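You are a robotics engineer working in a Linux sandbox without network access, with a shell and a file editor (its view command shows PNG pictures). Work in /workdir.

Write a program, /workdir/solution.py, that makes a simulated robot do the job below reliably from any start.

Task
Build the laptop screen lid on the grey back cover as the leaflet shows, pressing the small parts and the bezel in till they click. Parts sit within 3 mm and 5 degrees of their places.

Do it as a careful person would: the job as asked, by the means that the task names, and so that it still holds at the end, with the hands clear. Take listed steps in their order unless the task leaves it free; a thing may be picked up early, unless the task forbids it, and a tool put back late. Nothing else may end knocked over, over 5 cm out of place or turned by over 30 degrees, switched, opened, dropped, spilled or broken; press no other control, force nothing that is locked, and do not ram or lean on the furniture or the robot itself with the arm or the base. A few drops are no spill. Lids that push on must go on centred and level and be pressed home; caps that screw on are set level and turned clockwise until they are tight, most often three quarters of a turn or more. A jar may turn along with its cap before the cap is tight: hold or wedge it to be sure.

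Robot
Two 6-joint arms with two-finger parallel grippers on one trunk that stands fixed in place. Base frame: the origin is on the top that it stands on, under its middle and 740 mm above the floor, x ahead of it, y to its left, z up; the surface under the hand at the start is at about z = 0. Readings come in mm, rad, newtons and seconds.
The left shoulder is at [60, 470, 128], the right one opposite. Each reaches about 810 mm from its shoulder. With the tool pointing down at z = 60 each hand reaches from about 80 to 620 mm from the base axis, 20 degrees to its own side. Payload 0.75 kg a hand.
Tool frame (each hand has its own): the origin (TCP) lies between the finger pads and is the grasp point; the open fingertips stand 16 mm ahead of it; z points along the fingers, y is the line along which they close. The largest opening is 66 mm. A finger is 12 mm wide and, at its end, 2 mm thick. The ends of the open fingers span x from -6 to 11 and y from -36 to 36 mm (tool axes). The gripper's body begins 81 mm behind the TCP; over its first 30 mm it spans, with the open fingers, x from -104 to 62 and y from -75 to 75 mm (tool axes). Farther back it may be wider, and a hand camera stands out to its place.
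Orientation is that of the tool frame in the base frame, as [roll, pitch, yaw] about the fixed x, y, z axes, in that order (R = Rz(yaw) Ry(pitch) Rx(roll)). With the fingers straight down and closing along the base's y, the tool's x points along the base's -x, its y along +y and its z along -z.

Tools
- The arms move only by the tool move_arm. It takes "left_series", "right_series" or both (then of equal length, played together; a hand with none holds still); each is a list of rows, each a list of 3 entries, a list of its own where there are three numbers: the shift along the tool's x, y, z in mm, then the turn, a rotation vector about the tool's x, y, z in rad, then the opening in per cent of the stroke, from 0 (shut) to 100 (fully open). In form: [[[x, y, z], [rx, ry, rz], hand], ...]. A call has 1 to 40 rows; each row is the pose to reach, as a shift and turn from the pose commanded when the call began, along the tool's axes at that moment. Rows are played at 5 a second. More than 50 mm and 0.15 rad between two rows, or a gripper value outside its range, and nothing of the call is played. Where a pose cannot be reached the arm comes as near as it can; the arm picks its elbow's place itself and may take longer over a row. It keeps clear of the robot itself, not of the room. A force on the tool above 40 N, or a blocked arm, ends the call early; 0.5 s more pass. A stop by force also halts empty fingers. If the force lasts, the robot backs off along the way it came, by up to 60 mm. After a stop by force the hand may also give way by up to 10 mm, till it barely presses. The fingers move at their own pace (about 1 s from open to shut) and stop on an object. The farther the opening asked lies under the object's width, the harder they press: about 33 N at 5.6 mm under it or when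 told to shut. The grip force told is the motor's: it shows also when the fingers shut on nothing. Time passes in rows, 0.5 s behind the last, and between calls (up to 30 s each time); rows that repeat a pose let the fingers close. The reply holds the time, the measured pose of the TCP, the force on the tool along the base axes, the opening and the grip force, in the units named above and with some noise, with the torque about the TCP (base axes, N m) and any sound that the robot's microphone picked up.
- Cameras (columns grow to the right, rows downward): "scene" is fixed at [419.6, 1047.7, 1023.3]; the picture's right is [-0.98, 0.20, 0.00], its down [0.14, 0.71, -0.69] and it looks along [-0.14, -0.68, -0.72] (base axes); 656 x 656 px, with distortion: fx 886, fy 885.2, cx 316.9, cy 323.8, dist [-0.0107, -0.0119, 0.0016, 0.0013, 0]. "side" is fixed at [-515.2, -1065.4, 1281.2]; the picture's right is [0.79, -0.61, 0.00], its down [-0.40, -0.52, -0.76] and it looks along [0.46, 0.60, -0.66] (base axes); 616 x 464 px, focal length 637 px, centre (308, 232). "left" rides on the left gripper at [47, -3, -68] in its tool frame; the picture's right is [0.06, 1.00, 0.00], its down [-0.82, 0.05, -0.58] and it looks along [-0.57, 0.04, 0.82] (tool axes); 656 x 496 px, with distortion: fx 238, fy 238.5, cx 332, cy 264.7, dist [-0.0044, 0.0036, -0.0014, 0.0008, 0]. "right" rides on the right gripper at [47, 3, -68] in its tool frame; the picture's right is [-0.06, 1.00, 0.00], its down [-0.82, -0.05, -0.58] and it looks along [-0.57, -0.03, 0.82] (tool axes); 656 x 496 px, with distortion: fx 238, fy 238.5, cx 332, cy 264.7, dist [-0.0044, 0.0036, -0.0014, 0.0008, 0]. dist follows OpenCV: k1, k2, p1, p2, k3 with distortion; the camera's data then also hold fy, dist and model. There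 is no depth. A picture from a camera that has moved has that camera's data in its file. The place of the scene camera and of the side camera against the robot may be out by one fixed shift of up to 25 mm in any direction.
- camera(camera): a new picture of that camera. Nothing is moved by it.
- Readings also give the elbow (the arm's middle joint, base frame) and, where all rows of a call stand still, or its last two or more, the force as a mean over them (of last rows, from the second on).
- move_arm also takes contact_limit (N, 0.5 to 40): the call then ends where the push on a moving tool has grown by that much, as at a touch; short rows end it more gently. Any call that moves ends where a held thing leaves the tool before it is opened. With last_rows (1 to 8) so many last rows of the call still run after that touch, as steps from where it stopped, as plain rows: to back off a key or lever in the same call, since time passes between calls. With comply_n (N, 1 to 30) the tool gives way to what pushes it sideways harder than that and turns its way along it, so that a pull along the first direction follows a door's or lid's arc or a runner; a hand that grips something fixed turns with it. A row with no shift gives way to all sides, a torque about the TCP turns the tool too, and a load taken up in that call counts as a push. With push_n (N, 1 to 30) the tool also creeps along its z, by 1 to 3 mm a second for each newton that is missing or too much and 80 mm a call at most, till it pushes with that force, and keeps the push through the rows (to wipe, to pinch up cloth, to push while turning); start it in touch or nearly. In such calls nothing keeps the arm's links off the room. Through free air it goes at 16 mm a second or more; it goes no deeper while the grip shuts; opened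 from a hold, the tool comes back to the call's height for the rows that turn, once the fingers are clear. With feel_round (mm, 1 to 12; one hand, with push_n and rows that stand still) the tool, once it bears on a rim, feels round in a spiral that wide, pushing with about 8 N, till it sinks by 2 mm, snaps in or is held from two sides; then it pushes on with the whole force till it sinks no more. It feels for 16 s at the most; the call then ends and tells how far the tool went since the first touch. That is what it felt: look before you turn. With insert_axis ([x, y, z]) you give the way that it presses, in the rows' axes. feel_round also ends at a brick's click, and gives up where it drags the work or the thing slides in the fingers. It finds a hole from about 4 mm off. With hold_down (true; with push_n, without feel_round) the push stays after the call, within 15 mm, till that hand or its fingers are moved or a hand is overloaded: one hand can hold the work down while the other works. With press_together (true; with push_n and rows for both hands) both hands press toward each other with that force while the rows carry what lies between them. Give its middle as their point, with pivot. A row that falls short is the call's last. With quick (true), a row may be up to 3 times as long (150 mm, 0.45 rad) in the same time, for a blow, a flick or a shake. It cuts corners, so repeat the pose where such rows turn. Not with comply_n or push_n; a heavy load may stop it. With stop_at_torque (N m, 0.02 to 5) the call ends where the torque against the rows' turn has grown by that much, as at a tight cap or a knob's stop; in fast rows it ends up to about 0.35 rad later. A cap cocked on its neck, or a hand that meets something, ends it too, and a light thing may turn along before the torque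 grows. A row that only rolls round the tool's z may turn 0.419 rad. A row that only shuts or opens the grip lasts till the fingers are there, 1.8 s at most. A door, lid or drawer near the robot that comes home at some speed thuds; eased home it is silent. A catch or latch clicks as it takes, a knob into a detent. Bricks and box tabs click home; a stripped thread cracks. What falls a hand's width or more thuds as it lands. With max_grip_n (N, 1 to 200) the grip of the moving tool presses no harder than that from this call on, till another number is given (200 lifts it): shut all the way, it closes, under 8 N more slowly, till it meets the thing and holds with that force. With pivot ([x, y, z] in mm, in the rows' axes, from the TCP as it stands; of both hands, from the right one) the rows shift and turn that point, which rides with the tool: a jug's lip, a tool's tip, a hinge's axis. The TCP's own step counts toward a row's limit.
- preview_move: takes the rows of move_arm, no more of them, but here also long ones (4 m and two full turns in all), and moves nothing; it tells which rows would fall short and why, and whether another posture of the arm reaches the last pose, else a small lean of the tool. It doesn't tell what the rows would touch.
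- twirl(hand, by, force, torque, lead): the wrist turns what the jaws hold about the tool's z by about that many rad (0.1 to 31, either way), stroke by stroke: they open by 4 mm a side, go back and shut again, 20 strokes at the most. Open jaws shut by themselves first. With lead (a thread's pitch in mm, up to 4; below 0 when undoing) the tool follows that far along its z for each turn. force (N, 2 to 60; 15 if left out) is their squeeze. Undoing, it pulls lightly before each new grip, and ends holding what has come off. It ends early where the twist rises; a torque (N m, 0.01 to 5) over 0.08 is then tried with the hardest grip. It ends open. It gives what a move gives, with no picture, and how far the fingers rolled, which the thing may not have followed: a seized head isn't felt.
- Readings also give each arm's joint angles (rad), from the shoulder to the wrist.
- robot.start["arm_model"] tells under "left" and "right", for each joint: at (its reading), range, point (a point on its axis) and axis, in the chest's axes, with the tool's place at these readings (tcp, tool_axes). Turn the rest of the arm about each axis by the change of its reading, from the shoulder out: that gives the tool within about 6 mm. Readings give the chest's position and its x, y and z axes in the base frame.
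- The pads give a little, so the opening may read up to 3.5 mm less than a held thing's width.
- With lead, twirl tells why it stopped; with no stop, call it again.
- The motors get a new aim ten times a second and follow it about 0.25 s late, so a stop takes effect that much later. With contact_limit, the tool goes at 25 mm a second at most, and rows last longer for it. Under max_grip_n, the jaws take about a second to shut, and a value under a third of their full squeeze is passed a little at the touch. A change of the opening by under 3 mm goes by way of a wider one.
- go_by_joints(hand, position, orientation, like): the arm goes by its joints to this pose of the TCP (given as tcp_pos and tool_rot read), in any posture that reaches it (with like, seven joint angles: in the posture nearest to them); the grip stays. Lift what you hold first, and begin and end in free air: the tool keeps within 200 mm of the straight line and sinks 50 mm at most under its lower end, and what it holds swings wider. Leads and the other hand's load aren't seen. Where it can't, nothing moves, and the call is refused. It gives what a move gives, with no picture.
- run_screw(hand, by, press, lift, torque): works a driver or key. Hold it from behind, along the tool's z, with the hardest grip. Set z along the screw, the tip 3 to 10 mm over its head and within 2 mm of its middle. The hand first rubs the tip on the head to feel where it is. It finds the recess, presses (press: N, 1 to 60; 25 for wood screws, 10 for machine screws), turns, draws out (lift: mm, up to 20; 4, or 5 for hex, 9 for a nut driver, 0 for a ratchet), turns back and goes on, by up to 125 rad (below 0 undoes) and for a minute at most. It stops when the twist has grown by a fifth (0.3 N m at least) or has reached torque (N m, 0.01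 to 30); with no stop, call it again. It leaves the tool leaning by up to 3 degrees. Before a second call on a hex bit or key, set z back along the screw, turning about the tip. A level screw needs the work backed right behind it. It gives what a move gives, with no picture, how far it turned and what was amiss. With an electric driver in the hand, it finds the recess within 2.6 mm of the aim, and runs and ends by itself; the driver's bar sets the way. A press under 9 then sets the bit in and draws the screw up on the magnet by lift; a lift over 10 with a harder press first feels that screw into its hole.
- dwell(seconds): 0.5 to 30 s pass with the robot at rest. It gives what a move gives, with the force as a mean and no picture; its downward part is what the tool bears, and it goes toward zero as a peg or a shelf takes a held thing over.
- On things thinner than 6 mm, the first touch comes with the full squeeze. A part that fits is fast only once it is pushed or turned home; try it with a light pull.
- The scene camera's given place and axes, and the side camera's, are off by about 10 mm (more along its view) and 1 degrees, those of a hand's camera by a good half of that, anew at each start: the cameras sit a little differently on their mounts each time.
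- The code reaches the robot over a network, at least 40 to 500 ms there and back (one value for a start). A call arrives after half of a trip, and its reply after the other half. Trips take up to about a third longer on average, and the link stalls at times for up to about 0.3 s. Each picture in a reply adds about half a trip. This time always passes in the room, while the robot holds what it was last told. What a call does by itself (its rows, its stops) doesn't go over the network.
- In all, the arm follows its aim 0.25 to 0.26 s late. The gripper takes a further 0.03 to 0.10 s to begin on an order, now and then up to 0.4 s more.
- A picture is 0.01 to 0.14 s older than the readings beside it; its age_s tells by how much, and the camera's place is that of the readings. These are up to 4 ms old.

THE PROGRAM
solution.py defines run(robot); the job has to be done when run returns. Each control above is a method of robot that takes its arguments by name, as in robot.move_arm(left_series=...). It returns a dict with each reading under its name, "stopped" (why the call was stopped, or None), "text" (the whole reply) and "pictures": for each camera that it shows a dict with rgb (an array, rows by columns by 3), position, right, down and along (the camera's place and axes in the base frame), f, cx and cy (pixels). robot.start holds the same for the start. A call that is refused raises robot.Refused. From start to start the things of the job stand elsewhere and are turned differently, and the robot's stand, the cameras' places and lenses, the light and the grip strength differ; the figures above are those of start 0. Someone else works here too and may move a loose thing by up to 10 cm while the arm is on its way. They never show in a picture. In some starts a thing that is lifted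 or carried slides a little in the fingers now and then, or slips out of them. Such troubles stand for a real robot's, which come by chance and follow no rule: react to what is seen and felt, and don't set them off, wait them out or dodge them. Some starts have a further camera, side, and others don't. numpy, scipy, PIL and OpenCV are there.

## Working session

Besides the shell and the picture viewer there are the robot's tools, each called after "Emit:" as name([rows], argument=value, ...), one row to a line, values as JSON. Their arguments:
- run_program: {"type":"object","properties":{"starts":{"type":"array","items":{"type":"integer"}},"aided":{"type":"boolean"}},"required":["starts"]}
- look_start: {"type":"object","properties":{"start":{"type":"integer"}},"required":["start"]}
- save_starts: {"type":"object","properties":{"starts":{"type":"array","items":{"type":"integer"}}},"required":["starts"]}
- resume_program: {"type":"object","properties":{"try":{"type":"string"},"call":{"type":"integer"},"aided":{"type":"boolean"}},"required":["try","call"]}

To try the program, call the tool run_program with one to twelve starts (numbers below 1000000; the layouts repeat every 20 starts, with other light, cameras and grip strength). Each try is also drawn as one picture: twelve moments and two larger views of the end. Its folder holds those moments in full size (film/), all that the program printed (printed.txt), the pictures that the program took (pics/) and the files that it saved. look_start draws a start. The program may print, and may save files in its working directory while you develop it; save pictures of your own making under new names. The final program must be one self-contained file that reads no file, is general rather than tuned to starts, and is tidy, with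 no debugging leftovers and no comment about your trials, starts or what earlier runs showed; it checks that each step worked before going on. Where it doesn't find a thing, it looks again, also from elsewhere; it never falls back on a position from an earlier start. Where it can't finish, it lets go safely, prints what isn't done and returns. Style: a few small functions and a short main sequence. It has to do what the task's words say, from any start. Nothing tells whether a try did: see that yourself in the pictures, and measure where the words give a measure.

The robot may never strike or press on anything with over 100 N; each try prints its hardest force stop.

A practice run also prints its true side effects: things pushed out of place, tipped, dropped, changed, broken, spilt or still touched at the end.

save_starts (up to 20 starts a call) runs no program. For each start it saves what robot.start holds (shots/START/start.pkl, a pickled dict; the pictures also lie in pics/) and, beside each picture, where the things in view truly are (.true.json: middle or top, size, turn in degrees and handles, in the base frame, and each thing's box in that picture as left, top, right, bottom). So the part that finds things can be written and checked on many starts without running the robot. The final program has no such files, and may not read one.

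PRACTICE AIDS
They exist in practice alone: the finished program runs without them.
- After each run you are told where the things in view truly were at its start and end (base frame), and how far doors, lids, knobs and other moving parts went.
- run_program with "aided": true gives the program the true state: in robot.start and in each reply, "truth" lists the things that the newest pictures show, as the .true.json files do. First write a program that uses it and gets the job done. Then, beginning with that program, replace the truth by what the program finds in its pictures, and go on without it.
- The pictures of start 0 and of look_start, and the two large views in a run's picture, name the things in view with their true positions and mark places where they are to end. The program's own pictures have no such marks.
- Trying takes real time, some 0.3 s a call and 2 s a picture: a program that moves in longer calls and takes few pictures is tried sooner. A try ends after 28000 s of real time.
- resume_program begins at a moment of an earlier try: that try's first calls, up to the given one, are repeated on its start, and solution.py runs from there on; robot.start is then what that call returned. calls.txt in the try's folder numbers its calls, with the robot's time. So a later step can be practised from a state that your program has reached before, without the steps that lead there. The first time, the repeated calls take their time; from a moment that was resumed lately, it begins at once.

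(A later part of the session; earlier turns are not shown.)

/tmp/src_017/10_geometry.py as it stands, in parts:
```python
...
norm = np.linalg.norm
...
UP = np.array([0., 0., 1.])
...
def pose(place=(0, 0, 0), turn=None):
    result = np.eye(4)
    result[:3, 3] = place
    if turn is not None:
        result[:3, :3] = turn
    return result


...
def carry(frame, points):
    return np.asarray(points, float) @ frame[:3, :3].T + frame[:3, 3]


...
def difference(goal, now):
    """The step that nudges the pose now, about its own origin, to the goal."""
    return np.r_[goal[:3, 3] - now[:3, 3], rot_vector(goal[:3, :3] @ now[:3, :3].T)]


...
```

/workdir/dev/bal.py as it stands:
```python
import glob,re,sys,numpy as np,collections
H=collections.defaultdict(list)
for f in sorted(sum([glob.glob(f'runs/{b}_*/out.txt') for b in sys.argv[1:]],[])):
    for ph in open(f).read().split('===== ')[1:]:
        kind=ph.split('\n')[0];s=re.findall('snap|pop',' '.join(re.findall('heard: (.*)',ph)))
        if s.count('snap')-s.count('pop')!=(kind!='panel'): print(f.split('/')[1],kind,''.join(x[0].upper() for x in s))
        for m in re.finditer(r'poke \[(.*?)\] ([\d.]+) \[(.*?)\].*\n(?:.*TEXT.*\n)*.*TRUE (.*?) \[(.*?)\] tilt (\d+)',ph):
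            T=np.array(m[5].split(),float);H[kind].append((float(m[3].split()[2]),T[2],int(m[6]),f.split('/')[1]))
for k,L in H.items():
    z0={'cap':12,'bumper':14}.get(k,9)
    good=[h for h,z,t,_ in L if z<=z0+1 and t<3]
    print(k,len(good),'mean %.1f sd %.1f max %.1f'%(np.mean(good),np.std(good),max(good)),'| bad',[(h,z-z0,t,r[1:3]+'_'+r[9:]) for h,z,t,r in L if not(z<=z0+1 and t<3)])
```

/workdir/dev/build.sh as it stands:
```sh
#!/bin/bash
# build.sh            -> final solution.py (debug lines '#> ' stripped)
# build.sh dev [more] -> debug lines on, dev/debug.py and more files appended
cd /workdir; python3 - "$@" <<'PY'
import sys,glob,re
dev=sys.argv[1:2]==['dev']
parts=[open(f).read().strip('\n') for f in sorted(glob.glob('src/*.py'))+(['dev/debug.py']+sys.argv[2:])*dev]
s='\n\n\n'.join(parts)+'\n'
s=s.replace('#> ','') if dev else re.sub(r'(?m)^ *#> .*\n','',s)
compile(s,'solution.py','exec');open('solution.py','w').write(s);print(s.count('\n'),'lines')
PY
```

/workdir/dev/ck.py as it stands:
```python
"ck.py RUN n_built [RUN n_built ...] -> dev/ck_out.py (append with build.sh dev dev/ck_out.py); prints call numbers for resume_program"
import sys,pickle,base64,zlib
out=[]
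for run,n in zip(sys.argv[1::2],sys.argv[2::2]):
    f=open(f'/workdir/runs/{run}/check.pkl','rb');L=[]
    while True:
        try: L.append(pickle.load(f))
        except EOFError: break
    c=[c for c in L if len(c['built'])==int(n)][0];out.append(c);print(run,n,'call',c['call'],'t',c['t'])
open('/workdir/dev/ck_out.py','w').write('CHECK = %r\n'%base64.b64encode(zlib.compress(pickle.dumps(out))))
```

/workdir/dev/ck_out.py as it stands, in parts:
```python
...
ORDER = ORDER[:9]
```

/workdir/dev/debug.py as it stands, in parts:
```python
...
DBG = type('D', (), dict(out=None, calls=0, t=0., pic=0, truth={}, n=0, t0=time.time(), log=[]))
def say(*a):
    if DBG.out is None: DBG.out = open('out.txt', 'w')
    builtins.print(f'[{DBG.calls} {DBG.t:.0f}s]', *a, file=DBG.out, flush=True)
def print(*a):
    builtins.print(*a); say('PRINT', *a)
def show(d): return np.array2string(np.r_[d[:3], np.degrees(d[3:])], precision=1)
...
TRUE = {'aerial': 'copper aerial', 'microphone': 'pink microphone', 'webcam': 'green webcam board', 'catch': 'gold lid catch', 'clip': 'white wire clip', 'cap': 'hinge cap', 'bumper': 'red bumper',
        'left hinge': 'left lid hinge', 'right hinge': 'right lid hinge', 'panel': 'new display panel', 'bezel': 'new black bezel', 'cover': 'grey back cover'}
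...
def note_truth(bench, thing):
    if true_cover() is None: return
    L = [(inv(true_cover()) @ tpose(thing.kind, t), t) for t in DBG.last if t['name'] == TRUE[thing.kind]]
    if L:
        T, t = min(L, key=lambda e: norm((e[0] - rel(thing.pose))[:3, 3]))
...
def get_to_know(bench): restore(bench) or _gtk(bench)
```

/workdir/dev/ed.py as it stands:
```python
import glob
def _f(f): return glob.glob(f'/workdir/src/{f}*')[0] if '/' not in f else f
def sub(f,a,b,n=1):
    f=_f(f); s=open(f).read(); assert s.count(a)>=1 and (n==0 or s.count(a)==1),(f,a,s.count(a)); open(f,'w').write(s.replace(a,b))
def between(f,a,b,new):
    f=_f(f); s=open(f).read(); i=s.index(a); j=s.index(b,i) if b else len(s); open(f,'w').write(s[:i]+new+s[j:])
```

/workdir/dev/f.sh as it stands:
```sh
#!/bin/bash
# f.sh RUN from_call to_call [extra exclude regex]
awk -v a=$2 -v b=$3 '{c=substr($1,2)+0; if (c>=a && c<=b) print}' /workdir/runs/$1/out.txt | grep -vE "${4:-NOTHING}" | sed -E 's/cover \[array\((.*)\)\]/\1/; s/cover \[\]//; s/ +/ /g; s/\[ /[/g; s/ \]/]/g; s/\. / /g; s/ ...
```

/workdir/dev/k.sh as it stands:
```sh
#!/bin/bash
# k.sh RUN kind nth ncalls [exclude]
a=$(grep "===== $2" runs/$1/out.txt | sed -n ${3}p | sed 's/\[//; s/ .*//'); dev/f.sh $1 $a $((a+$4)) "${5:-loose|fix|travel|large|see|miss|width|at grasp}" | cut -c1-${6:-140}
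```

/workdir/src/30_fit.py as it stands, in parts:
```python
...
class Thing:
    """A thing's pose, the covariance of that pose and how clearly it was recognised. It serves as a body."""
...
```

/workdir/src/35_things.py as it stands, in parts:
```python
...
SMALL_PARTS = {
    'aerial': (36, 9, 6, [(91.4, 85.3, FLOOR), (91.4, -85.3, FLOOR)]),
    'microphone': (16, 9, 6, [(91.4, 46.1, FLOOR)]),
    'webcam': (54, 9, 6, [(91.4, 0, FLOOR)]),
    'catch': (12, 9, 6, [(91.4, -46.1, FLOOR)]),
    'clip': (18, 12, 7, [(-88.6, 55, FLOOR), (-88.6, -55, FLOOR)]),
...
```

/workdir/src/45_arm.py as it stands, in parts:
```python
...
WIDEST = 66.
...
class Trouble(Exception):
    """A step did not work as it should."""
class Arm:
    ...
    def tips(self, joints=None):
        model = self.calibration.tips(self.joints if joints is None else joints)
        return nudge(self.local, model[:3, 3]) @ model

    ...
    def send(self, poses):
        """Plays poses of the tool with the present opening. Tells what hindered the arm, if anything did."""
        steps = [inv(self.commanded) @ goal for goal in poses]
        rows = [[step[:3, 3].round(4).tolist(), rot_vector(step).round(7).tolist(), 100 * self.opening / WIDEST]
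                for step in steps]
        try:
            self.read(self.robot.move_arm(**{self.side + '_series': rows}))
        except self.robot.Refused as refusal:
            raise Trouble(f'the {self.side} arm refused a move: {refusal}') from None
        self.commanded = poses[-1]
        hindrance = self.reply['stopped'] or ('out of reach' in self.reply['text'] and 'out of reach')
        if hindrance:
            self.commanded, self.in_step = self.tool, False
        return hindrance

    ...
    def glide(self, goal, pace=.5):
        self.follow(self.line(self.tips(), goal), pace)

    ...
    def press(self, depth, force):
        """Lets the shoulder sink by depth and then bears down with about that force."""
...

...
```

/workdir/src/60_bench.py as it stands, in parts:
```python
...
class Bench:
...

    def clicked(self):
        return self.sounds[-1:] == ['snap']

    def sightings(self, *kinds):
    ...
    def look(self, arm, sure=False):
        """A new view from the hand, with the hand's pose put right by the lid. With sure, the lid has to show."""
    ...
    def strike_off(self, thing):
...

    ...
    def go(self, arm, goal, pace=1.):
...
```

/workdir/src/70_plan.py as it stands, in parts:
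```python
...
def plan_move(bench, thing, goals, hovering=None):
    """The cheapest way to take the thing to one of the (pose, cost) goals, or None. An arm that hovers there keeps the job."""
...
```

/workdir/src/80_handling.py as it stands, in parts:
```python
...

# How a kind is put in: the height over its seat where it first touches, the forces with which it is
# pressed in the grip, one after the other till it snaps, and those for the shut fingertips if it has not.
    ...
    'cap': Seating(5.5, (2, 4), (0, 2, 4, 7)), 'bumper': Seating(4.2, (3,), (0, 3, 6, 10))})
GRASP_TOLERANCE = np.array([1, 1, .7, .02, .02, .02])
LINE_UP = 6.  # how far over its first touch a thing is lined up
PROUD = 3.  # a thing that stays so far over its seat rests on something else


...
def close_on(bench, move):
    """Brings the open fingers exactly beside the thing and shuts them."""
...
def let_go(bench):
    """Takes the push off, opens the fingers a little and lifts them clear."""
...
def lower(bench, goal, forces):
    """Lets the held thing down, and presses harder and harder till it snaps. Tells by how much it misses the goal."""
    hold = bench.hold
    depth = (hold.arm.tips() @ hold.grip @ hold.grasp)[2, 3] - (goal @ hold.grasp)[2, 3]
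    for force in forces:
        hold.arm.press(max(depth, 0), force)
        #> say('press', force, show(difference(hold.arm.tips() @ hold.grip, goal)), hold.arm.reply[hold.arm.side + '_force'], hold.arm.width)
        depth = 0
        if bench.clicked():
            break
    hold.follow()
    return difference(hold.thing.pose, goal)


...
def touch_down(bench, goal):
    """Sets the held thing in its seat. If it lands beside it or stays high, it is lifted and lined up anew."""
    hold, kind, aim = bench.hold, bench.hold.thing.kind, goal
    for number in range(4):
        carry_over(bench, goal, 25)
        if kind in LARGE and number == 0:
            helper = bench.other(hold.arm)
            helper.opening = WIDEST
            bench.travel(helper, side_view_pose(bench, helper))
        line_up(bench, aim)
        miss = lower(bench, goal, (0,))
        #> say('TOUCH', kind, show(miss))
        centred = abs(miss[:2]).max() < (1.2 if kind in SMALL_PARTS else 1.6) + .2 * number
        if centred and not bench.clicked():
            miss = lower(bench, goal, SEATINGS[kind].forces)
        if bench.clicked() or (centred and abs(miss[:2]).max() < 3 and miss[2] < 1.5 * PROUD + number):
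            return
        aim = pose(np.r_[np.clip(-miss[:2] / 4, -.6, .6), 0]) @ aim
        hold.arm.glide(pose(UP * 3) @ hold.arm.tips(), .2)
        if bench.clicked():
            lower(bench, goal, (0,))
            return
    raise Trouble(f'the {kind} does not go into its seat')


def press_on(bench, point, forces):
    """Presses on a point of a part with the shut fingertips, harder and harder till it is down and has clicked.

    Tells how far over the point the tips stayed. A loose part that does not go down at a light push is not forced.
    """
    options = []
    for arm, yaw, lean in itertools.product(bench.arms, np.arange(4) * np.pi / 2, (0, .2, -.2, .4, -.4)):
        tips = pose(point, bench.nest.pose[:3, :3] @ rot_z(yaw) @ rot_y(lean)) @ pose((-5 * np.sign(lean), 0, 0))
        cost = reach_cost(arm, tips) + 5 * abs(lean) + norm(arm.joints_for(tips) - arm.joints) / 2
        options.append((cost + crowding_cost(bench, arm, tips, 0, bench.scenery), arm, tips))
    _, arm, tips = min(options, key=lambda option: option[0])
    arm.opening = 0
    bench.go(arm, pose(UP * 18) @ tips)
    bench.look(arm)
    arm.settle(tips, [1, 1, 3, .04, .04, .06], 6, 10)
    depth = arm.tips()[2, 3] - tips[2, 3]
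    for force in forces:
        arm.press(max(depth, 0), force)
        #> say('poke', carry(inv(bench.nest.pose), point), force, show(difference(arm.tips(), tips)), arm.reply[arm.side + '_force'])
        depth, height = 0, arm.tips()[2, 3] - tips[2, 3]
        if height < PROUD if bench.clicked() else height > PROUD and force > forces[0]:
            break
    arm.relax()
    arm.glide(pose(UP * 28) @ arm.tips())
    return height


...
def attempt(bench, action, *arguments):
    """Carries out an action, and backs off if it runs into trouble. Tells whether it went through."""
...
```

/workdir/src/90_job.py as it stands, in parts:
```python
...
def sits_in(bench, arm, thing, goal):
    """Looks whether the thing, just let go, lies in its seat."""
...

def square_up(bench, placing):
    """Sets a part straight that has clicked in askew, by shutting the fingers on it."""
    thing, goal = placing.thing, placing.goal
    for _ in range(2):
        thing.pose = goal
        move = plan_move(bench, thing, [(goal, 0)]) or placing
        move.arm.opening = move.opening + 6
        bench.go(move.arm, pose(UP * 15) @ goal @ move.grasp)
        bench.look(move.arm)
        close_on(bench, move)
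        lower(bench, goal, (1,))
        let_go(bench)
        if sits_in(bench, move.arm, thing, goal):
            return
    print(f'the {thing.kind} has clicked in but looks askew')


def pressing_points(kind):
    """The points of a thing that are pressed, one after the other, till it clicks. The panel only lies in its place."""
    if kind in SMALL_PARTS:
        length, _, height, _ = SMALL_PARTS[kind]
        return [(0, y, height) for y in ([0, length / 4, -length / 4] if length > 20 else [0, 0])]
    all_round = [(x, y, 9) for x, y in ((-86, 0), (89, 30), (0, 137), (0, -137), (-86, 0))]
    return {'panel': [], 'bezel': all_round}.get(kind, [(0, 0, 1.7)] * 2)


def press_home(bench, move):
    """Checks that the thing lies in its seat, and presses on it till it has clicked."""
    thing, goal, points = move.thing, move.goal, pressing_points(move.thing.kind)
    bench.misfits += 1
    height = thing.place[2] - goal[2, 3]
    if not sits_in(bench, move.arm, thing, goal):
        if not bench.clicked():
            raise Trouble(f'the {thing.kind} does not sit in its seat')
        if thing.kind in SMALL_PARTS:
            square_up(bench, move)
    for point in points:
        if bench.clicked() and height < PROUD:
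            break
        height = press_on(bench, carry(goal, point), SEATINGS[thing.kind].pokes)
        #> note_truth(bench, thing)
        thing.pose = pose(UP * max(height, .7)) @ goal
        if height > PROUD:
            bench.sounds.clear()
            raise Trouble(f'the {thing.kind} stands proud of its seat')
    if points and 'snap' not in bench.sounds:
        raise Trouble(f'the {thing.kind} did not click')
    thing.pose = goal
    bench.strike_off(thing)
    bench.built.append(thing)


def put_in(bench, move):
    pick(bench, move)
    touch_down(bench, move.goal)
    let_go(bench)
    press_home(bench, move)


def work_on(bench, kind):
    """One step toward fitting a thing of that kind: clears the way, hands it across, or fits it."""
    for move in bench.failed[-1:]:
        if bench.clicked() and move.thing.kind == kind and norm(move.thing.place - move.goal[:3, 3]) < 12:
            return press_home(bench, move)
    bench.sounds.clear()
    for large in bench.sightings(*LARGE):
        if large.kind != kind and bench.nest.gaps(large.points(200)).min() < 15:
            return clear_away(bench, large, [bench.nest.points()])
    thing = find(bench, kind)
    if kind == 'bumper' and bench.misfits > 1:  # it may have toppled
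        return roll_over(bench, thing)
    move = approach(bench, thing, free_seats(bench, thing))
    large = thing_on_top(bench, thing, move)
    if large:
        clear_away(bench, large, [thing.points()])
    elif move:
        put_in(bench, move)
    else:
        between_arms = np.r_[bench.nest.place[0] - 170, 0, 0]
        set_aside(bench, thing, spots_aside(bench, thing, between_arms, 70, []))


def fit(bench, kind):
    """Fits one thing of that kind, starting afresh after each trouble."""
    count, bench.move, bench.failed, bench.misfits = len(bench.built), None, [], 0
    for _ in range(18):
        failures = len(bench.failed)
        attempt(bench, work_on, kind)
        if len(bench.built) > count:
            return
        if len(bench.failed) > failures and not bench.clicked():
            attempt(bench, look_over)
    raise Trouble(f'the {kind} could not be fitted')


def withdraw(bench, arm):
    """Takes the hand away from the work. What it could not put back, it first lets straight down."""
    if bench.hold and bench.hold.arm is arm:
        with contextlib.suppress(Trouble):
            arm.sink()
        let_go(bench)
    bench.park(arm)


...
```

```bash
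cd /workdir && dev/k.sh 025_start109 cap 2 75 "loose|travel|large|at grasp|fix|see|miss|width" 150; echo; dev/k.sh 025_start111 cap 2 40 "loose|travel|large|at grasp|fix|see|miss|width" 150
```

```text
[568] SITS cap 0.74 [0 0 0.7 0 0 0]
[568] TRUE cap [-110 113 12 0 0 180] tilt 0 [12.0, 20.0] est-true [-0.7 -1 0.7] [0., 1]
[568] ===== cap
[568] == move cap right 1.5 grasp [0 0 4.6 0 0 0] from [185.7 -117.6 -0.1 0 0 29.1] to [249.9 -107.3 12 0 0 -2.8]
[579] TRUE cap [-177 -124 27 0 0 32] tilt 0 [27.0, 35.0] est-true [-0.7 1 0.4] [0., 1]
[581] TRUE cap [-112 -115 34 0 0 0] tilt 1 [34.0, 42.0] est-true [-1 -0.2 -0.7] [0., 1]
[585] TRUE cap [-109 -110 24 0 0 0] tilt 0 [24.0, 32.0] est-true [-0.8 -0.7 -1.7] [0., 1]
[586] press 0 [-0.2 0.3 0.5 -0.4 0.2 0.1] [0.9, 0.3, 2.3] 29.2
[586] TOUCH cap [-0.2 0.3 0.5 -0.4 0.2 0.1]
[587] TEXT heard: snap, pop
[587] press 2 [-0.2 0.3 -2.1 -0.5 0.2 0.1] [-1.7, -1.4, 3.0] 29.2
[588] press 4 [-0.2 0.6 -2.3 -0.5 0.2 0.1] [-1.5, -1.1, 11.7] 29.2
[593] SITS cap 0.65 [0 0 0.7 0 0 0]
[593] TRUE cap [-110 -111 12 0 0 0] tilt 0 [12.0, 20.0] est-true [-0.7 -1 0.7] [1., 1]
[597] poke [-110.7 -112 20] 0 [-0.9 0.6 0.4 0 -0.2 -0.1] [-0.8, -2.6, 3.3]
[598] poke [-110.7 -112 20] 2 [-0.8 0.8 0.2 -0 -0.1 -0.1] [-1.7, -3.4, 7.5]
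[599] poke [-110.7 -112 20] 4 [-0.8 0.9 0.2 -0 -0.1 -0.1] [-0.4, -1.3, 11.9]
[600] poke [-110.7 -112 20] 7 [-0.8 1.1 0 0.1 -0 -0.1] [-0.5, -3.0, 18.3]
[602] TRUE cap [-110 -111 12 0 0 0] tilt 0 [12.0, 20.0] est-true [-0.7 -1 0.7] [1., 1]
[606] poke [-110.7 -104.5 20] 0 [0 1 -0 0.1 -0.2 0.5] [-0.1, -0.8, 1.4]
[607] poke [-110.7 -104.5 20] 2 [0.1 1.2 -0.3 -0 -0.1 0.5] [-0.7, -3.3, 7.0]
[608] poke [-110.7 -104.5 20] 4 [0.1 1.2 -0.4 -0.1 -0.1 0.5] [-1.8, -2.9, 11.2]
[609] poke [-110.7 -104.5 20] 7 [0.1 1.1 -0.7 -0.1 -0.1 0.5] [-1.5, -1.4, 17.0]
[611] TRUE cap [-110 -111 12 0 0 0] tilt 0 [12.0, 20.0] est-true [-0.7 -1 0.7] [1., 1]
[615] poke [-110.7 -119.5 20] 0 [0.2 0.7 0.7 0.3 0.2 0.2] [-0.3, -0.9, 3.6]
[616] poke [-110.7 -119.5 20] 2 [0.2 0.8 0.4 0.3 0.2 0.2] [-0.9, -1.0, 9.8]
[617] poke [-110.7 -119.5 20] 4 [0.2 0.8 0.3 0.3 0.2 0.2] [-0.2, -1.2, 13.8]
[618] poke [-110.7 -119.5 20] 7 [0.2 0.8 0.2 0.3 0.2 0.2] [-0.9, -1.3, 16.9]
[620] TRUE cap [-110 -112 12 0 0 0] tilt 0 [12.0, 20.0] est-true [-0.7 0 0.7] [1., 1]
[620] ===== bumper
[620] == move bumper left 0.0 grasp [0 0 3.8 0 0 90] from [201.4 -50.4 -0.3 -0 0 73.8] to [462.1 120.6 14 0 0 -2.8]
[629] TRUE bumper [-162 -57 28 0 0 -106] tilt 1 [28.0, 36.0] est-true [-0.4 -0.2 -0.5] [1., 1]
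[632] TRUE bumper [91 127 41 0 0 180] tilt 1 [41.0, 48.0] est-true [-1 -0.7 -0.1] [1., 1]
[635] TRUE bumper [92 125 25 0 0 -179] tilt 0 [25.0, 32.0] est-true [-1.2 -0.4 0.1] [1., 1]
[636] press 0 [0 -0.6 1.8 0.2 -0.2 -0] [-0.4, 0.5, 3.0] 6.0
[636] TOUCH bumper [0 -0.6 1.8 0.2 -0.2 -0]
[637] press 3 [0.1 -0.5 1.3 0.3 -0 -0] [-1.8, 0.8, 10.4] 6.0
[638] TEXT heard: snap
[639] TEXT heard: pop
[642] SITS bumper 0.93 [0 0 0.7 0 0 0]
[642] TRUE bumper [91 126 16 0 0 -179] tilt 0 [16.0, 23.0] est-true [-1 -0 -1.3] [0., 1]

[437] SITS cap 0.59 [0 0 0.7 0 0 0]
[437] TRUE cap [-110 -112 12 0 0 180] tilt 0 [12.0, 20.0] est-true [-0.7 0 0.7] [1., 1]
[437] ===== cap
[437] == move cap left 8.1 grasp [2 -0 7.1 0 38 180] from [93.8 38.9 -0.2 0 0 120.7] to [202.5 161.1 12 0 0 -0.2]
[451] TRUE cap [-219 -11 30 0 0 -60] tilt 0 [30.0, 37.0] est-true [-1 -0.3 -0.9] [1., 1]
[453] TRUE cap [-111 114 36 0 0 180] tilt 0 [36.0, 44.0] est-true [-0.9 -1.4 -0.1] [1., 1]
[457] TRUE cap [-110 112 23 0 0 180] tilt 2 [23.0, 32.0] est-true [-0.4 -1.5 0.1] [1., 1]
[458] TEXT heard: pop
[458] press 0 [-0.7 1.4 0.4 1.3 0.3 0.2] [0.4, -0.2, 1.3] 29.4
[458] TOUCH cap [-0.7 1.4 0.4 1.3 0.3 0.2]
[461] TRUE cap [-110 114 36 0 0 180] tilt 0 [36.0, 44.0] est-true [-1.1 -2 0.1] [0., 1]
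[466] TRUE cap [-109 112 24 0 0 180] tilt 2 [24.0, 33.0] est-true [-1 -2.1 -0.4] [0., 1]
[467] press 0 [-0.1 0.6 0.2 1.4 0.3 -0] [-0.3, -0.3, 2.1] 29.4
[467] TOUCH cap [-0.1 0.6 0.2 1.4 0.3 -0]
[468] TEXT heard: snap, snap
[468] press 2 [-0.3 -0.4 -0.7 1.3 0.2 -0.4] [-0.2, -2.8, 3.1] 29.4
[473] SITS cap 0.64 [0 0 0.7 0 0 0]
[473] TRUE cap [-110 113 12 0 0 179] tilt 0 [12.0, 20.0] est-true [-0.7 -1 0.7] [0., 1]
[473] ===== bumper
[473] == move bumper left 0.0 grasp [0 0 3.8 0 0 -90] from [146.4 -50.9 -0 -0 0 18.4] to [403.3 174.3 14 0 0 -0.2]
```

```bash
cd /workdir && cat > dev/x_pop.py <<'E'
def tr():
    say('   T', '; '.join(f"{t['name'][-9:]} {t['centre']} {t['foot_top_z']} t{t['tilt']}" for t in DBG.last if t['name'] in TRUE.values()))
def build(bench):
    get_to_know(bench)
    for p in ((-86, 0), (-86, -112), (-86, -55), (0, -137), (-86, 112)):
        say('--- bezel', p)
        press_on(bench, carry(bench.nest.pose, (*p, 18)), (3, 7, 10, 13)); bench.look(bench.arms[1]); tr()
    say(DBG.last[0])
    cap = bench.built[-1]
    move = plan_move(bench, cap, [(cap.pose, 0)])
    move.arm.opening = move.opening + 6
    bench.go(move.arm, pose(UP * 15) @ cap.pose @ move.grasp)
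    bench.look(move.arm)
    say('--- grip'); close_on(bench, move)
    for k in range(4):
        say('--- lift'); move.arm.glide(pose(UP * 2) @ move.arm.tips(), .2); bench.look(move.arm); tr(); say(move.arm.reply[move.arm.side + '_force'])
E
python3 dev/ck.py 025_start109 13; ./dev/build.sh dev dev/ck_out.py dev/x_pop.py
```

```text
025_start109 13 call 620 t 1150.9
2051 lines
```

Emit:
resume_program(try="025_start109", call=620, aided=true)

```text
start 109: the program ran to its end; ended at 1271 s after 71 calls; force stops 0; side effects: none; picture: runs/026_start109/film.png
truly, at the start (base frame, mm): new display panel middle [235.0, 320.0, 21.0], turned -5.0 degrees; left lid hinge middle [518.0, 100.0, 5.0], turned -180.0 degrees; hinge cap middle [188.0, -125.0, 4.0], turned -58.0 degrees; copper aerial middle [491.0, 257.0, 3.0], turned -73.0 degrees; white wire clip middle [408.0, 277.0, 3.0], turned 135.0 degrees; right lid hinge middle [281.0, -189.0, 5.0], turned -90.0 degrees; hinge cap middle [204.0, 31.0, 4.0], turned 168.0 degrees; copper aerial middle [518.0, -322.0, 3.0], turned 67.0 degrees; white wire clip middle [515.0, -236.0, 3.0], turned 88.0 degrees; green webcam board middle [192.0, 136.0, 3.0], turned 17.0 degrees; pink microphone middle [155.0, -169.0, 3.0], turned 89.0 degrees; gold lid catch middle [423.0, -192.0, 3.0], turned -79.0 degrees; new black bezel middle [342.0, -389.0, 14.0], turned 1.0 degrees; red bumper middle [200.0, -56.0, 4.0], turned 165.0 degrees; grey back cover middle [363.0, 0.0, 11.0], turned -90.0 degrees; screen lid leaflet middle [649.0, 0.0, 133.0], turned -90.0 degrees
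truly, at the end (base frame, mm): new display panel middle [367.0, 0.0, 23.0], turned -90.0 degrees; left lid hinge middle [309.0, 116.0, 14.0], turned -90.0 degrees; hinge cap middle [252.0, -111.0, 16.0], turned -90.0 degrees; copper aerial middle [454.0, 85.0, 12.0], turned -90.0 degrees; right lid hinge middle [308.0, -116.0, 14.0], turned -90.0 degrees; hinge cap middle [253.0, 112.0, 16.0], turned 90.0 degrees; copper aerial middle [454.0, -85.0, 12.0], turned 90.0 degrees; white wire clip middle [274.0, -55.0, 12.0], turned -90.0 degrees; green webcam board middle [454.0, 0.0, 12.0], turned -90.0 degrees; pink microphone middle [454.0, 46.0, 12.0], turned -90.0 degrees; gold lid catch middle [454.0, -46.0, 12.0], turned 90.0 degrees; new black bezel middle [363.0, 0.0, 14.0], turned -90.0 degrees; red bumper middle [200.0, -56.0, 4.0], turned 165.0 degrees; thumb nut middle [388.0, 732.0, 63.0], turned -90.0 degrees; red brace middle [388.0, 800.0, 52.0], turned -90.0 degrees; drive caddy middle [388.0, 800.0, 43.0], turned -90.0 degrees
not fitted: bumper, bumper
```

```bash
cd /workdir; grep -vE "travel|fix|   T " runs/026_start109/out.txt | cut -c1-260; grep "   T " runs/026_start109/out.txt | tail -4 | tr ';' '\n' | grep -E "cap|cover|hinge|bezel" | cut -c1-100
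```

```text
[0 0s] restored 620 1150.9 1150.9
[620 0s] pose now - then [ 0.1  0.2  0.   0.  -0.4  0.3]
[620 0s] pose now - then [ 0.3  0.   0.  -0.1  0.   0. ]
[620 0s] --- bezel (-86, 0)
[624 1157s] poke [-86.   0.  18.] 3 [ 0.4  1.   1.9  0.6 -0.9  0.2] [-1.1, -1.5, 8.6]
[625 1159s] poke [-86.   0.  18.] 7 [ 0.3  1.1  1.8  0.6 -0.9  0.2] [0.5, 0.6, 17.0]
[626 1161s] poke [-86.   0.  18.] 10 [ 0.3  1.1  1.7  0.7 -0.8  0.1] [-0.1, -2.5, 20.4]
[627 1163s] poke [-86.   0.  18.] 13 [ 0.2  1.1  1.6  0.7 -0.8  0.1] [-1.9, -3.7, 26.2]
[630 1166s] --- bezel (-86, -112)
[634 1173s] poke [ -86. -112.   18.] 3 [ 0.2  0.6  1.1  0.1 -0.4 -0.2] [-2.0, -2.3, 10.5]
[635 1175s] poke [ -86. -112.   18.] 7 [ 0.2  0.7  1.   0.1 -0.4 -0.2] [-0.6, -1.9, 17.7]
[636 1177s] poke [ -86. -112.   18.] 10 [ 0.1  0.7  0.9  0.1 -0.3 -0.2] [-1.8, -2.3, 20.3]
[637 1179s] poke [ -86. -112.   18.] 13 [ 0.1  0.7  0.9  0.1 -0.3 -0.2] [-0.5, -1.5, 24.0]
[640 1182s] --- bezel (-86, -55)
[644 1188s] poke [-86. -55.  18.] 3 [-0.2  1.1  1.2  0.2 -0.4 -0.2] [-0.9, -1.8, 9.8]
[645 1190s] poke [-86. -55.  18.] 7 [-0.1  1.2  1.   0.1 -0.4 -0.2] [0.2, -0.6, 19.1]
[646 1192s] poke [-86. -55.  18.] 10 [-0.3  1.3  1.   0.1 -0.3 -0.2] [-2.0, -3.0, 21.3]
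[647 1194s] poke [-86. -55.  18.] 13 [-0.2  1.4  0.9  0.2 -0.1 -0.2] [-2.8, -4.4, 25.0]
[650 1197s] --- bezel (0, -137)
[654 1204s] poke [   0. -137.   18.] 3 [-0.2 -0.1  0.8  0.4  0.  -0.1] [-0.7, -1.0, 8.5]
[655 1206s] poke [   0. -137.   18.] 7 [-0.2  0.   0.7  0.4  0.   0.1] [-0.5, -1.1, 17.4]
[656 1208s] poke [   0. -137.   18.] 10 [-0.2  0.1  0.5  0.4  0.   0.1] [-2.7, -3.3, 21.6]
[657 1210s] poke [   0. -137.   18.] 13 [-0.2  0.3  0.4  0.5  0.1 -0.1] [-1.4, -1.8, 26.7]
[660 1213s] --- bezel (-86, 112)
[665 1224s] poke [-86. 112.  18.] 3 [ 0.1 -0.8  0.5  0.  -0.4 -0. ] [-1.4, 2.5, 10.0]
[666 1226s] poke [-86. 112.  18.] 7 [ 0.  -0.9  0.5  0.2 -0.1 -0. ] [-1.9, 2.7, 15.8]
[667 1228s] poke [-86. 112.  18.] 10 [ 0.  -1.   0.4  0.2 -0.1  0.1] [-0.9, 2.2, 21.8]
[668 1231s] poke [-86. 112.  18.] 13 [ 0.1 -1.1  0.3  0.3 -0.   0.1] [-1.7, 2.6, 27.5]
[671 1234s] {'name': 'new display panel', 'centre': [367.0, 0.0, 23.0], 'size': [268.0, 158.0, 22.0], 'yaw': -90.0, 'tilt': 0, 'foot_top_z': [12.0, 34.0]}
[674 1245s] --- grip
[676 1248s] at grasp [ 0.1  0.  -0.2 -0.4 -0.  -0.1] bias [-0.1 -1.5 -1.9 -1.8  1.7  1.8]
[677 1250s] width 29.5
[677 1250s] --- lift
[679 1252s] [-0.5, -2.1, -3.3]
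[679 1252s] --- lift
[680 1254s]   TEXT heard: snap
[681 1254s] [0.7, 1.1, -2.3]
[681 1254s] --- lift
[683 1256s] [0.6, 1.0, -2.3]
[683 1256s] --- lift
[684 1258s]   TEXT heard: pop
[685 1258s] [0.6, 0.9, 0.8]
[686 1260s]   TEXT heard: snap
[691 1271s] PRINT not fitted: bumper, bumper
[691 1271s] END ['snap', 'pop', 'snap'] real 1031 cpu 4
 lid hinge [309.0, 116.0, 14.0] [9.0, 18.0] t0
 hinge cap [253.0, -112.0, 16.0] [13.0, 20.0] t0
 lid hinge [309.0, -116.0, 14.0] [9.0, 19.0] t0
 hinge cap [253.0, 112.0, 16.0] [12.0, 20.0] t0
 ack bezel [364.0, 0.0, 14.0] [9.0, 18.0] t0
 ack cover [363.0, 0.0, 11.0] [6.0, 16.0] t0
 lid hinge [309.0, 116.0, 14.0] [9.0, 19.0] t0
 hinge cap [252.0, -112.0, 17.0] [13.0, 21.0] t0
 lid hinge [308.0, -116.0, 14.0] [9.0, 19.0] t0
 hinge cap [253.0, 112.0, 17.0] [13.0, 21.0] t0
 ack bezel [363.0, 0.0, 14.0] [9.0, 19.0] t0
 ack cover [363.0, 0.0, 11.0] [6.0, 17.0] t0
 lid hinge [309.0, 116.0, 15.0] [10.0, 20.0] t0
 hinge cap [253.0, -112.0, 18.0] [14.0, 22.0] t0
 lid hinge [309.0, -116.0, 15.0] [10.0, 20.0] t0
 hinge cap [253.0, 112.0, 18.0] [14.0, 22.0] t0
 ack bezel [363.0, 0.0, 15.0] [9.0, 20.0] t0
 ack cover [363.0, 0.0, 12.0] [6.0, 17.0] t0
 lid hinge [309.0, 116.0, 14.0] [9.0, 18.0] t0
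 hinge cap [252.0, -111.0, 19.0] [15.0, 23.0] t1
 lid hinge [308.0, -116.0, 14.0] [9.0, 18.0] t0
 hinge cap [253.0, 112.0, 16.0] [12.0, 20.0] t0
 ack bezel [363.0, 0.0, 14.0] [9.0, 18.0] t0
 ack cover [363.0, 0.0, 11.0] [6.0, 16.0] t0
```

```bash
cd /workdir && grep "   T " runs/026_start109/out.txt | sed -E 's/\.0//g' | while read l; do echo "$l" | tr ';' '\n' | grep -E "cap|cover|hinge|bezel|clip" | tr -d '\n' | sed 's/ lid hinge/ H/g; s/hinge cap/C/g; s/ack bezel/B/; s/ack cover/cov/; s/wire clip/cl/g; s/, /,/g'; echo; done; grep -E "TRUE right hinge|SITS right" runs/025_start109/out.txt | tail -3; dev/k.sh 025_start109 bezel 1 150 "loose|travel|large|at grasp|fix|see|miss|width|side view" 130
```

```text
 H [309,116,14] [9,18] t0 C [253,-112,16] [12,20] t0 cl [275,56,12] [9,16] t0 H [309,-115,14] [9,18] t0 C [253,113,16] [12,20] t0 cl [275,-54,12] [9,16] t0 B [364,1,14] [9,18] t0 cov [364,1,11] [6,16] t0
 H [309,116,14] [9,18] t0 C [253,-112,16] [12,20] t0 cl [274,55,12] [9,16] t0 H [309,-116,14] [9,18] t0 C [253,112,16] [12,20] t0 cl [274,-55,12] [9,16] t0 B [363,0,14] [9,18] t0 cov [363,0,11] [6,16] t0
 H [309,116,14] [9,18] t0 C [253,-112,16] [12,20] t0 cl [274,55,12] [9,16] t0 H [309,-116,14] [9,18] t0 C [253,112,16] [12,20] t0 cl [274,-55,12] [9,16] t0 B [363,0,14] [9,18] t0 cov [363,0,11] [6,16] t0
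 H [309,116,14] [9,18] t0 C [253,-112,16] [12,20] t0 cl [274,55,12] [9,16] t0 H [309,-116,14] [9,18] t0 C [253,112,16] [12,20] t0 cl [274,-55,12] [9,16] t0 B [363,0,14] [9,18] t0 cov [363,0,11] [6,16] t0
 H [309,116,14] [9,18] t0 C [253,-112,16] [12,20] t0 cl [275,55,12] [9,16] t0 H [309,-116,14] [9,18] t0 C [253,112,16] [12,20] t0 cl [275,-55,12] [9,16] t0 B [364,0,14] [9,18] t0 cov [364,0,11] [6,16] t0
 H [309,116,14] [9,18] t0 C [253,-112,16] [13,20] t0 cl [274,55,13] [9,16] t0 H [309,-116,14] [9,19] t0 C [253,112,16] [12,20] t0 cl [275,-55,13] [9,16] t0 B [364,0,14] [9,18] t0 cov [363,0,11] [6,16] t0
 H [309,116,14] [9,19] t0 C [252,-112,17] [13,21] t0 cl [274,55,13] [10,17] t0 H [308,-116,14] [9,19] t0 C [253,112,17] [13,21] t0 cl [274,-55,13] [10,17] t0 B [363,0,14] [9,19] t0 cov [363,0,11] [6,17] t0
 H [309,116,15] [10,20] t0 C [253,-112,18] [14,22] t0 cl [274,55,14] [11,17] t0 H [309,-116,15] [10,20] t0 C [253,112,18] [14,22] t0 cl [274,-55,14] [11,17] t0 B [363,0,15] [9,20] t0 cov [363,0,12] [6,17] t0
 H [309,116,14] [9,18] t0 C [252,-111,19] [15,23] t1 cl [274,55,12] [9,16] t0 H [308,-116,14] [9,18] t0 C [253,112,16] [12,20] t0 cl [274,-55,12] [9,16] t0 B [363,0,14] [9,18] t0 cov [363,0,11] [6,16] t0
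[97 274s]  TRUE right hinge [ -89. -110.   19.    0.    0.    0.] tilt 1 [19.0, 30.0] est-true [ 0.4 -1.2  1.7] cover [array([0., 1.])]
[103 283s] SITS right hinge 0.88 [-0.1  0.3 -0.   0.8 -0.1  0.2]
[103 283s]  TRUE right hinge [ -89. -111.    9.    0.    0.    0.] tilt 0 [9.0, 18.0] est-true [-0.4 -0.7 -0. ] cover [array([0., 0.])]
[419] SITS panel 0.82 [-0.4 0.1 -0.1 0.2 -0.3 0.1]
[419] TRUE panel [3 0 12 0 0 0] tilt 0 [12.0, 34.0] est-true [-0.4 0.1 -0.1] [0., 1]
[419] ===== bezel
[419] == move bezel right 0.6 grasp [-86 0.5 6.7 0 10 -90] from [325.1 -388.3 8.6 0.2 -1.2 88.2] to [366 -0.8 9.1 0 0 -2.8]
[430] TRUE bezel [-21 -389 34 0 0 91] tilt 2 [34.0, 49.0] est-true [1.9 -0.5 1.4] 
[435] TRUE bezel [-1 3 31 0 0 0] tilt 1 [31.0, 45.0] est-true [-0.8 -0.4 2.1] [0., 1]
[439] TRUE bezel [1 2 16 0 0 0] tilt 1 [16.0, 29.0] est-true [0.1 -0.1 1.5] [0., 1]
[445] TRUE bezel [0 0 16 0 0 0] tilt 1 [16.0, 28.0] est-true [-0.2 0.4 0.6] [0., 1]
[446] press 0 [-0.5 -0.2 2.4 0.1 -0.3 0.2] [-0.1, 0.2, 4.3] 31.8
[446] TOUCH bezel [-0.5 -0.2 2.4 0.1 -0.3 0.2]
[447] press 3 [-0.4 0.1 2.3 0.2 -0.4 0.3] [-0.7, -2.0, 8.0] 31.8
[453] SITS bezel 0.75 [0.2 1 0.7 0.4 -0.5 0.9]
[453] TRUE bezel [1 1 10 0 0 1] tilt 0 [10.0, 20.0] est-true [-0.8 0 -0.2] [1., 1]
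[459] poke [-86 0 18.1] 3 [0.1 -0.8 -1.1 -0 -1.1 0.2] [-0.2, -0.2, 8.3]
[460] poke [-86 0 18.1] 7 [0.2 -0.8 -1.3 0.1 -1.1 0.2] [-1.8, 5.1, 15.1]
[461] poke [-86 0 18.1] 10 [0.3 -1.1 -1.3 0.3 -1 0.1] [-2.0, 2.8, 19.6]
[462] poke [-86 0 18.1] 13 [0.3 -1.1 -1.4 0.2 -1 0.2] [0.1, 2.4, 24.1]
[464] TRUE bezel [1 1 10 0 0 1] tilt 0 [10.0, 20.0] est-true [-0.8 0 -0.2] [1., 0]
[468] poke [89 30 18.1] 3 [0.8 0.1 3.3 -0.1 -0.1 0.2] [-1.4, 2.0, 7.9]
[469] poke [89 30 18.1] 7 [0.8 -0.1 3.1 -0.2 -0.2 0.3] [1.5, -2.0, 16.0]
[471] TRUE bezel [1 0 10 0 0 1] tilt 0 [10.0, 20.0] est-true [-1 0 -0.2] [1., 0]
[471] PRINT the bezel stands proud of its seat
[471] == move bezel left 1.9 grasp [-86 0 6 0 0 -90] from [366 -0.8 12.2 0 0 -2.8] to [366 -0.8 9.1 0 0 -2.8]
[483] TRUE bezel [1 1 31 0 0 1] tilt 1 [31.0, 45.0] est-true [-2.2 -0.5 2.6] [1., 0]
[487] TRUE bezel [-1 0 31 0 0 0] tilt 0 [31.0, 41.0] est-true [-0.8 -0.2 0.4] [1., 0]
[490] TEXT stopped in row 1 (left hand): the held thing left the tool; the commanded pose is now the measured one
[490] PRINT the left arm was stopped: stopped in row 1 (left hand): the held thing left the tool; the commanded pose is now the me
[495] == move bezel right 0.0 grasp [-86 0 6 0 0 90] from [370.2 -3.2 14 0.7 0.7 -1.9] to [366 -0.8 9.1 0 0 -2.8]
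[505] TRUE bezel [5 -1 33 0 0 1] tilt 1 [33.0, 49.0] est-true [-1.1 -0.3 3.2] [1., 0]
[509] TRUE bezel [-1 -3 29 0 0 0] tilt 1 [29.0, 42.0] est-true [-1.7 0.6 2] [1., 0]
[513] TRUE bezel [2 0 14 0 0 0] tilt 1 [14.0, 26.0] est-true [-0.3 2.3 -1.1] [1., 0]
[521] TRUE bezel [1 0 17 0 0 -1] tilt 1 [17.0, 31.0] est-true [-0.6 1.1 0] [1., 0]
[527] TRUE bezel [0 0 15 0 0 0] tilt 1 [15.0, 30.0] est-true [-0.6 0.2 -0.9] [1., 0]
[530] TRUE bezel [1 1 19 0 0 0] tilt 1 [19.0, 33.0] est-true [-0.2 0.6 -0.8] [1., 0]
[531] press 0 [-0 0.5 1.4 -0.2 -0.5 0.1] [-1.0, -1.7, 0.8] 31.8
[531] TOUCH bezel [-0 0.5 1.4 -0.2 -0.5 0.1]
[532] press 3 [0.1 0.7 -1.2 -0.2 -0.5 0.1] [0.0, -2.7, 4.2] 31.8
[538] SITS bezel 0.75 [0.4 0.4 -0.1 0.6 -0.3 -0]
[538] TRUE bezel [1 0 11 0 0 0] tilt 0 [11.0, 19.0] est-true [-0.6 0.5 -2] [1., 0]
[544] poke [-86 0 18.1] 3 [-0.3 -0.1 -1.7 -0.2 0.3 0.1] [-1.7, -4.7, 6.0]
[545] TEXT heard: snap
[545] poke [-86 0 18.1] 7 [-0.6 0 -2.1 -0.3 0.3 0.1] [-2.8, -3.6, 14.2]
[547] TRUE bezel [1 0 9 0 0 0] tilt 0 [9.0, 18.0] est-true [-0.6 0.5 0] [1., 0]
[547] ===== cap
[547] == move cap left 1.5 grasp [0 0 4.6 0 0 0] from [208.7 36.6 -1.2 -0.1 -0 75.8] to [260.9 116.5 12 0 0 -2.8]
[556] TRUE cap [-159 31 28 0 0 -102] tilt 0 [28.0, 35.0] est-true [-0.2 -2 -0.7] [1., 0]
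[558] TRUE cap [-112 114 36 0 0 180] tilt 1 [36.0, 44.0] est-true [-0.9 -0.4 -0.9] [1., 0]
[561] TRUE cap [-109 111 24 0 0 180] tilt 0 [24.0, 31.0] est-true [-1 -0.4 -1.8] [1., 0]
[562] press 0 [-0 -0.2 0.5 0.5 0.1 0.1] [-0.8, -1.0, 0.4] 29.5
[562] TOUCH cap [-0 -0.2 0.5 0.5 0.1 0.1]
[563] TEXT heard: snap
[563] press 2 [-0.3 0.2 -1.5 0.7 0.1 0.1] [-1.6, 2.7, 4.1] 29.5
[568] SITS cap 0.74 [0 0 0.7 0 0 0]
[568] TRUE cap [-110 113 12 0 0 180] tilt 0 [12.0, 20.0] est-true [-0.7 -1 0.7] [0., 1]
[568] ===== cap
[568] == move cap right 1.5 grasp [0 0 4.6 0 0 0] from [185.7 -117.6 -0.1 0 0 29.1] to [249.9 -107.3 12 0 0 -2.8]
```

```bash
cd /workdir
python3 - <<'E'
import sys;sys.path.insert(0,'dev')
from ed import *
sub('45','100 * self.opening / WIDEST]','100 * min(self.opening / WIDEST, 1)]')
sub('60','''    def clicked(self):
        return self.sounds[-1:] == ['snap']
''','''    def clicks(self):
        """How many more parts hold than before: each snaps as it goes home, and pops if it comes out again."""
        return self.sounds.count('snap') - self.sounds.count('pop')

    def clicked(self):
        return self.clicks() > 0
''')
between('80','# How a kind is put in','GRASP_TOLERANCE','''# How a kind is put in: the height over its seat where it first touches, the forces with which it is pressed in
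# the grip, one after the other till it snaps, those for the shut fingertips if it has not, and the height that
# these feel at which it must be resting on something else.
Seating = collections.namedtuple('Seating', 'touch forces pokes proud')
SEATINGS = collections.defaultdict(lambda: Seating(1.5, (2,), (0, 3, 6, 10), 4), {
    'left hinge': Seating(6, (1.5,), (0, 3, 6, 10), 4.5), 'right hinge': Seating(6, (1.5,), (0, 3, 6, 10), 4.5),
    'panel': Seating(2.5, (3,), (), 0), 'bezel': Seating(2, (3,), (3, 7, 10, 13), 4.5),
    'cap': Seating(5.5, (2, 4), (0, 2, 4), 3), 'bumper': Seating(4.2, (3,), (0, 3, 6, 10), 3)})
''')
sub('80','''PROUD = 3.  # a thing that stays so far over its seat rests on something else
''','')
sub('80','miss[2] < 1.5 * PROUD + number','miss[2] < 4.5 + number')
sub('80','''def press_on(bench, point, forces):
    """Presses on a point of a part with the shut fingertips, harder and harder till it is down and has clicked.
''','''def grip_in_seat(bench, thing):
    """Shuts the fingers on a part that sits in the lid, and tells the arm that does."""
    move = plan_move(bench, thing, [(thing.pose, 0)])
    if not move:
        raise Trouble(f'the {thing.kind} cannot be gripped in its seat')
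    move.arm.opening = move.opening + 6
    bench.go(move.arm, pose(UP * 15) @ thing.pose @ move.grasp)
    bench.look(move.arm)
    close_on(bench, move)
    return move.arm


def press_on(bench, point, seating):
    """Presses on a point of a part with the shut fingertips, harder and harder till it has clicked.
''')
sub('80','''    for force in forces:
        arm.press(max(depth, 0), force)
        #> say('poke\'''','''    for force in seating.pokes:
        arm.press(max(depth, 0), force)
        #> say('poke\'''')
sub('80','if height < PROUD if bench.clicked() else height > PROUD and force > forces[0]:','if bench.clicked() or (height > seating.proud and force > seating.pokes[0]):')
between('90','def square_up(','def pressing_points(','''def square_up(bench, thing, goal):
    """Sets a part straight that has clicked in askew, by shutting the fingers on it."""
    for _ in range(2):
        thing.pose = goal
        arm = grip_in_seat(bench, thing)
        lower(bench, goal, (1,))
        let_go(bench)
        if sits_in(bench, arm, thing, goal):
            return
    print(f'the {thing.kind} has clicked in but looks askew')


''')
between('90','def press_home(','def put_in(','''def press_home(bench, move):
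    """Checks that the thing lies in its seat, and presses on it till it has clicked."""
    thing, goal, seating = move.thing, move.goal, SEATINGS[move.thing.kind]
    bench.misfits += 1
    if not sits_in(bench, move.arm, thing, goal):
        if not bench.clicked():
            raise Trouble(f'the {thing.kind} does not sit in its seat')
        if thing.kind in SMALL_PARTS:
            square_up(bench, thing, goal)
    if thing.kind == 'panel':  # it has no catch, so it counts as clicked where it lies
        bench.sounds.append('snap')
    for point in pressing_points(thing.kind):
        if bench.clicked():
            break
        height = press_on(bench, carry(goal, point), seating)
        #> note_truth(bench, thing)
        thing.pose = pose(UP * max(height, .7)) @ goal
        if height > seating.proud and not bench.clicked():
            raise Trouble(f'the {thing.kind} stands proud of its seat')
    if 'snap' not in bench.sounds:
        raise Trouble(f'the {thing.kind} did not click')
    thing.pose = goal
    bench.strike_off(thing)
    bench.built.append(thing)


def tug(bench, hinge):
    """Levers a hinge under the bezel home, by a light pull on its barrel or on the cap over that."""
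    handle = next((cap for cap in bench.built if cap.kind == 'cap' and norm(cap.place - hinge.place) < 30), hinge)
    arm = grip_in_seat(bench, Thing(handle.kind, handle.pose))
    for _ in range(3):
        if not bench.clicked():
            arm.glide(pose(UP * 2) @ arm.tips(), .2)
            #> say('tug', hinge.kind, handle.kind, show(difference(arm.tips() @ bench.hold.grip, handle.pose)), arm.reply[arm.side + '_force'])
    let_go(bench)


def mend(bench):
    """If a pop is left unanswered, a part has come out again: sets those that can be got at home, the nearest first."""
    covered = bench.built[:ORDER.index('bezel')] if len(bench.built) > ORDER.index('bezel') else []
    for thing in 2 * sorted(bench.built, key=lambda thing: norm(thing.place - bench.built[-1].place)):
        if bench.clicked():
            return
        if thing not in covered:
            for point in pressing_points(thing.kind)[:1]:
                press_on(bench, carry(thing.pose, point), SEATINGS[thing.kind])
        elif 'hinge' in thing.kind:
            tug(bench, thing)


''')
sub('90','''            return press_home(bench, move)
    bench.sounds.clear()
''','''            return press_home(bench, move)
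    bench.sounds[:] = ['pop'] * -bench.clicks()
''')
between('90','def fit(bench','def withdraw(','''def fit(bench, kind):
    """Fits one thing of that kind, starting afresh after each trouble."""
    count, bench.move, bench.failed, bench.misfits = len(bench.built), None, [], 0
    bench.sounds.clear()
    for _ in range(18):
        failures = len(bench.failed)
        attempt(bench, work_on, kind)
        if len(bench.built) > count:
            return
        if len(bench.failed) > failures and not bench.clicked():
            attempt(bench, look_over)
    raise Trouble(f'the {kind} could not be fitted')


''')
sub('90','''        fit(bench, kind)
''','''        fit(bench, kind)
        attempt(bench, mend)
        if not bench.clicked():
            print(f'a part came unclicked as the {kind} went in, and could not be set home again')
''')
sub('90','''    bench.built.append(thing)
''','''    bench.built.append(thing)
    bench.move = None
''')
sub('90','count, bench.move, bench.failed, bench.misfits = len(bench.built), None, [], 0','count, bench.failed, bench.misfits = len(bench.built), [], 0')
E
grep -n "PROUD" src/*; cat > dev/x_pop.py <<'E'
_build = build
def build(bench):
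    get_to_know(bench)
    bench.sounds[:] = ['pop', 'snap']
    attempt(bench, mend); say('MENDED', bench.sounds)
    for kind in ORDER[len(bench.built):][:2]:
        say('=====', kind); fit(bench, kind); attempt(bench, mend)
E
python3 dev/ck.py 024_start93 11; ./dev/build.sh dev dev/ck_out.py dev/x_pop.py;  dev/k.sh 024_start93 bezel 1 40 "loose|travel|large|at grasp|fix|see|miss|width|side view" 130 | tail -12
```

```text
024_start93 11 call 428 t 809.7
2082 lines
[371] SITS panel 0.88 [0.7 -1.2 2 -0.3 -0.1 0.2]
[371] TRUE panel [4 -1 12 0 0 0] tilt 1 [12.0, 37.0] est-true [-0.3 -0.1 2] [1., 1]
[371] ===== bezel
[371] == move bezel right 0.4 grasp [-86 0.5 6.7 0 10 -90] from [297.8 -443.5 10.6 -0.1 -0.2 88.1] to [298.1 -69.3 9.1 0 0 -2.3]
[380] TRUE bezel [14 -373 39 0 0 90] tilt 0 [39.0, 49.0] est-true [1.5 -1.4 0.1] 
[385] TRUE bezel [-2 1 29 0 0 0] tilt 1 [29.0, 43.0] est-true [-1.8 -1 0.7] [1., 1]
[390] TRUE bezel [2 1 18 0 0 0] tilt 0 [18.0, 29.0] est-true [-0.6 1.4 -2.3] [1., 1]
[398] TRUE bezel [1 -1 19 0 0 0] tilt 0 [19.0, 30.0] est-true [-1.1 0.5 -4.9] [1., 1]
[406] TRUE bezel [1 0 19 0 0 0] tilt 2 [19.0, 36.0] est-true [-0.4 0.5 0.2] [1., 1]
```

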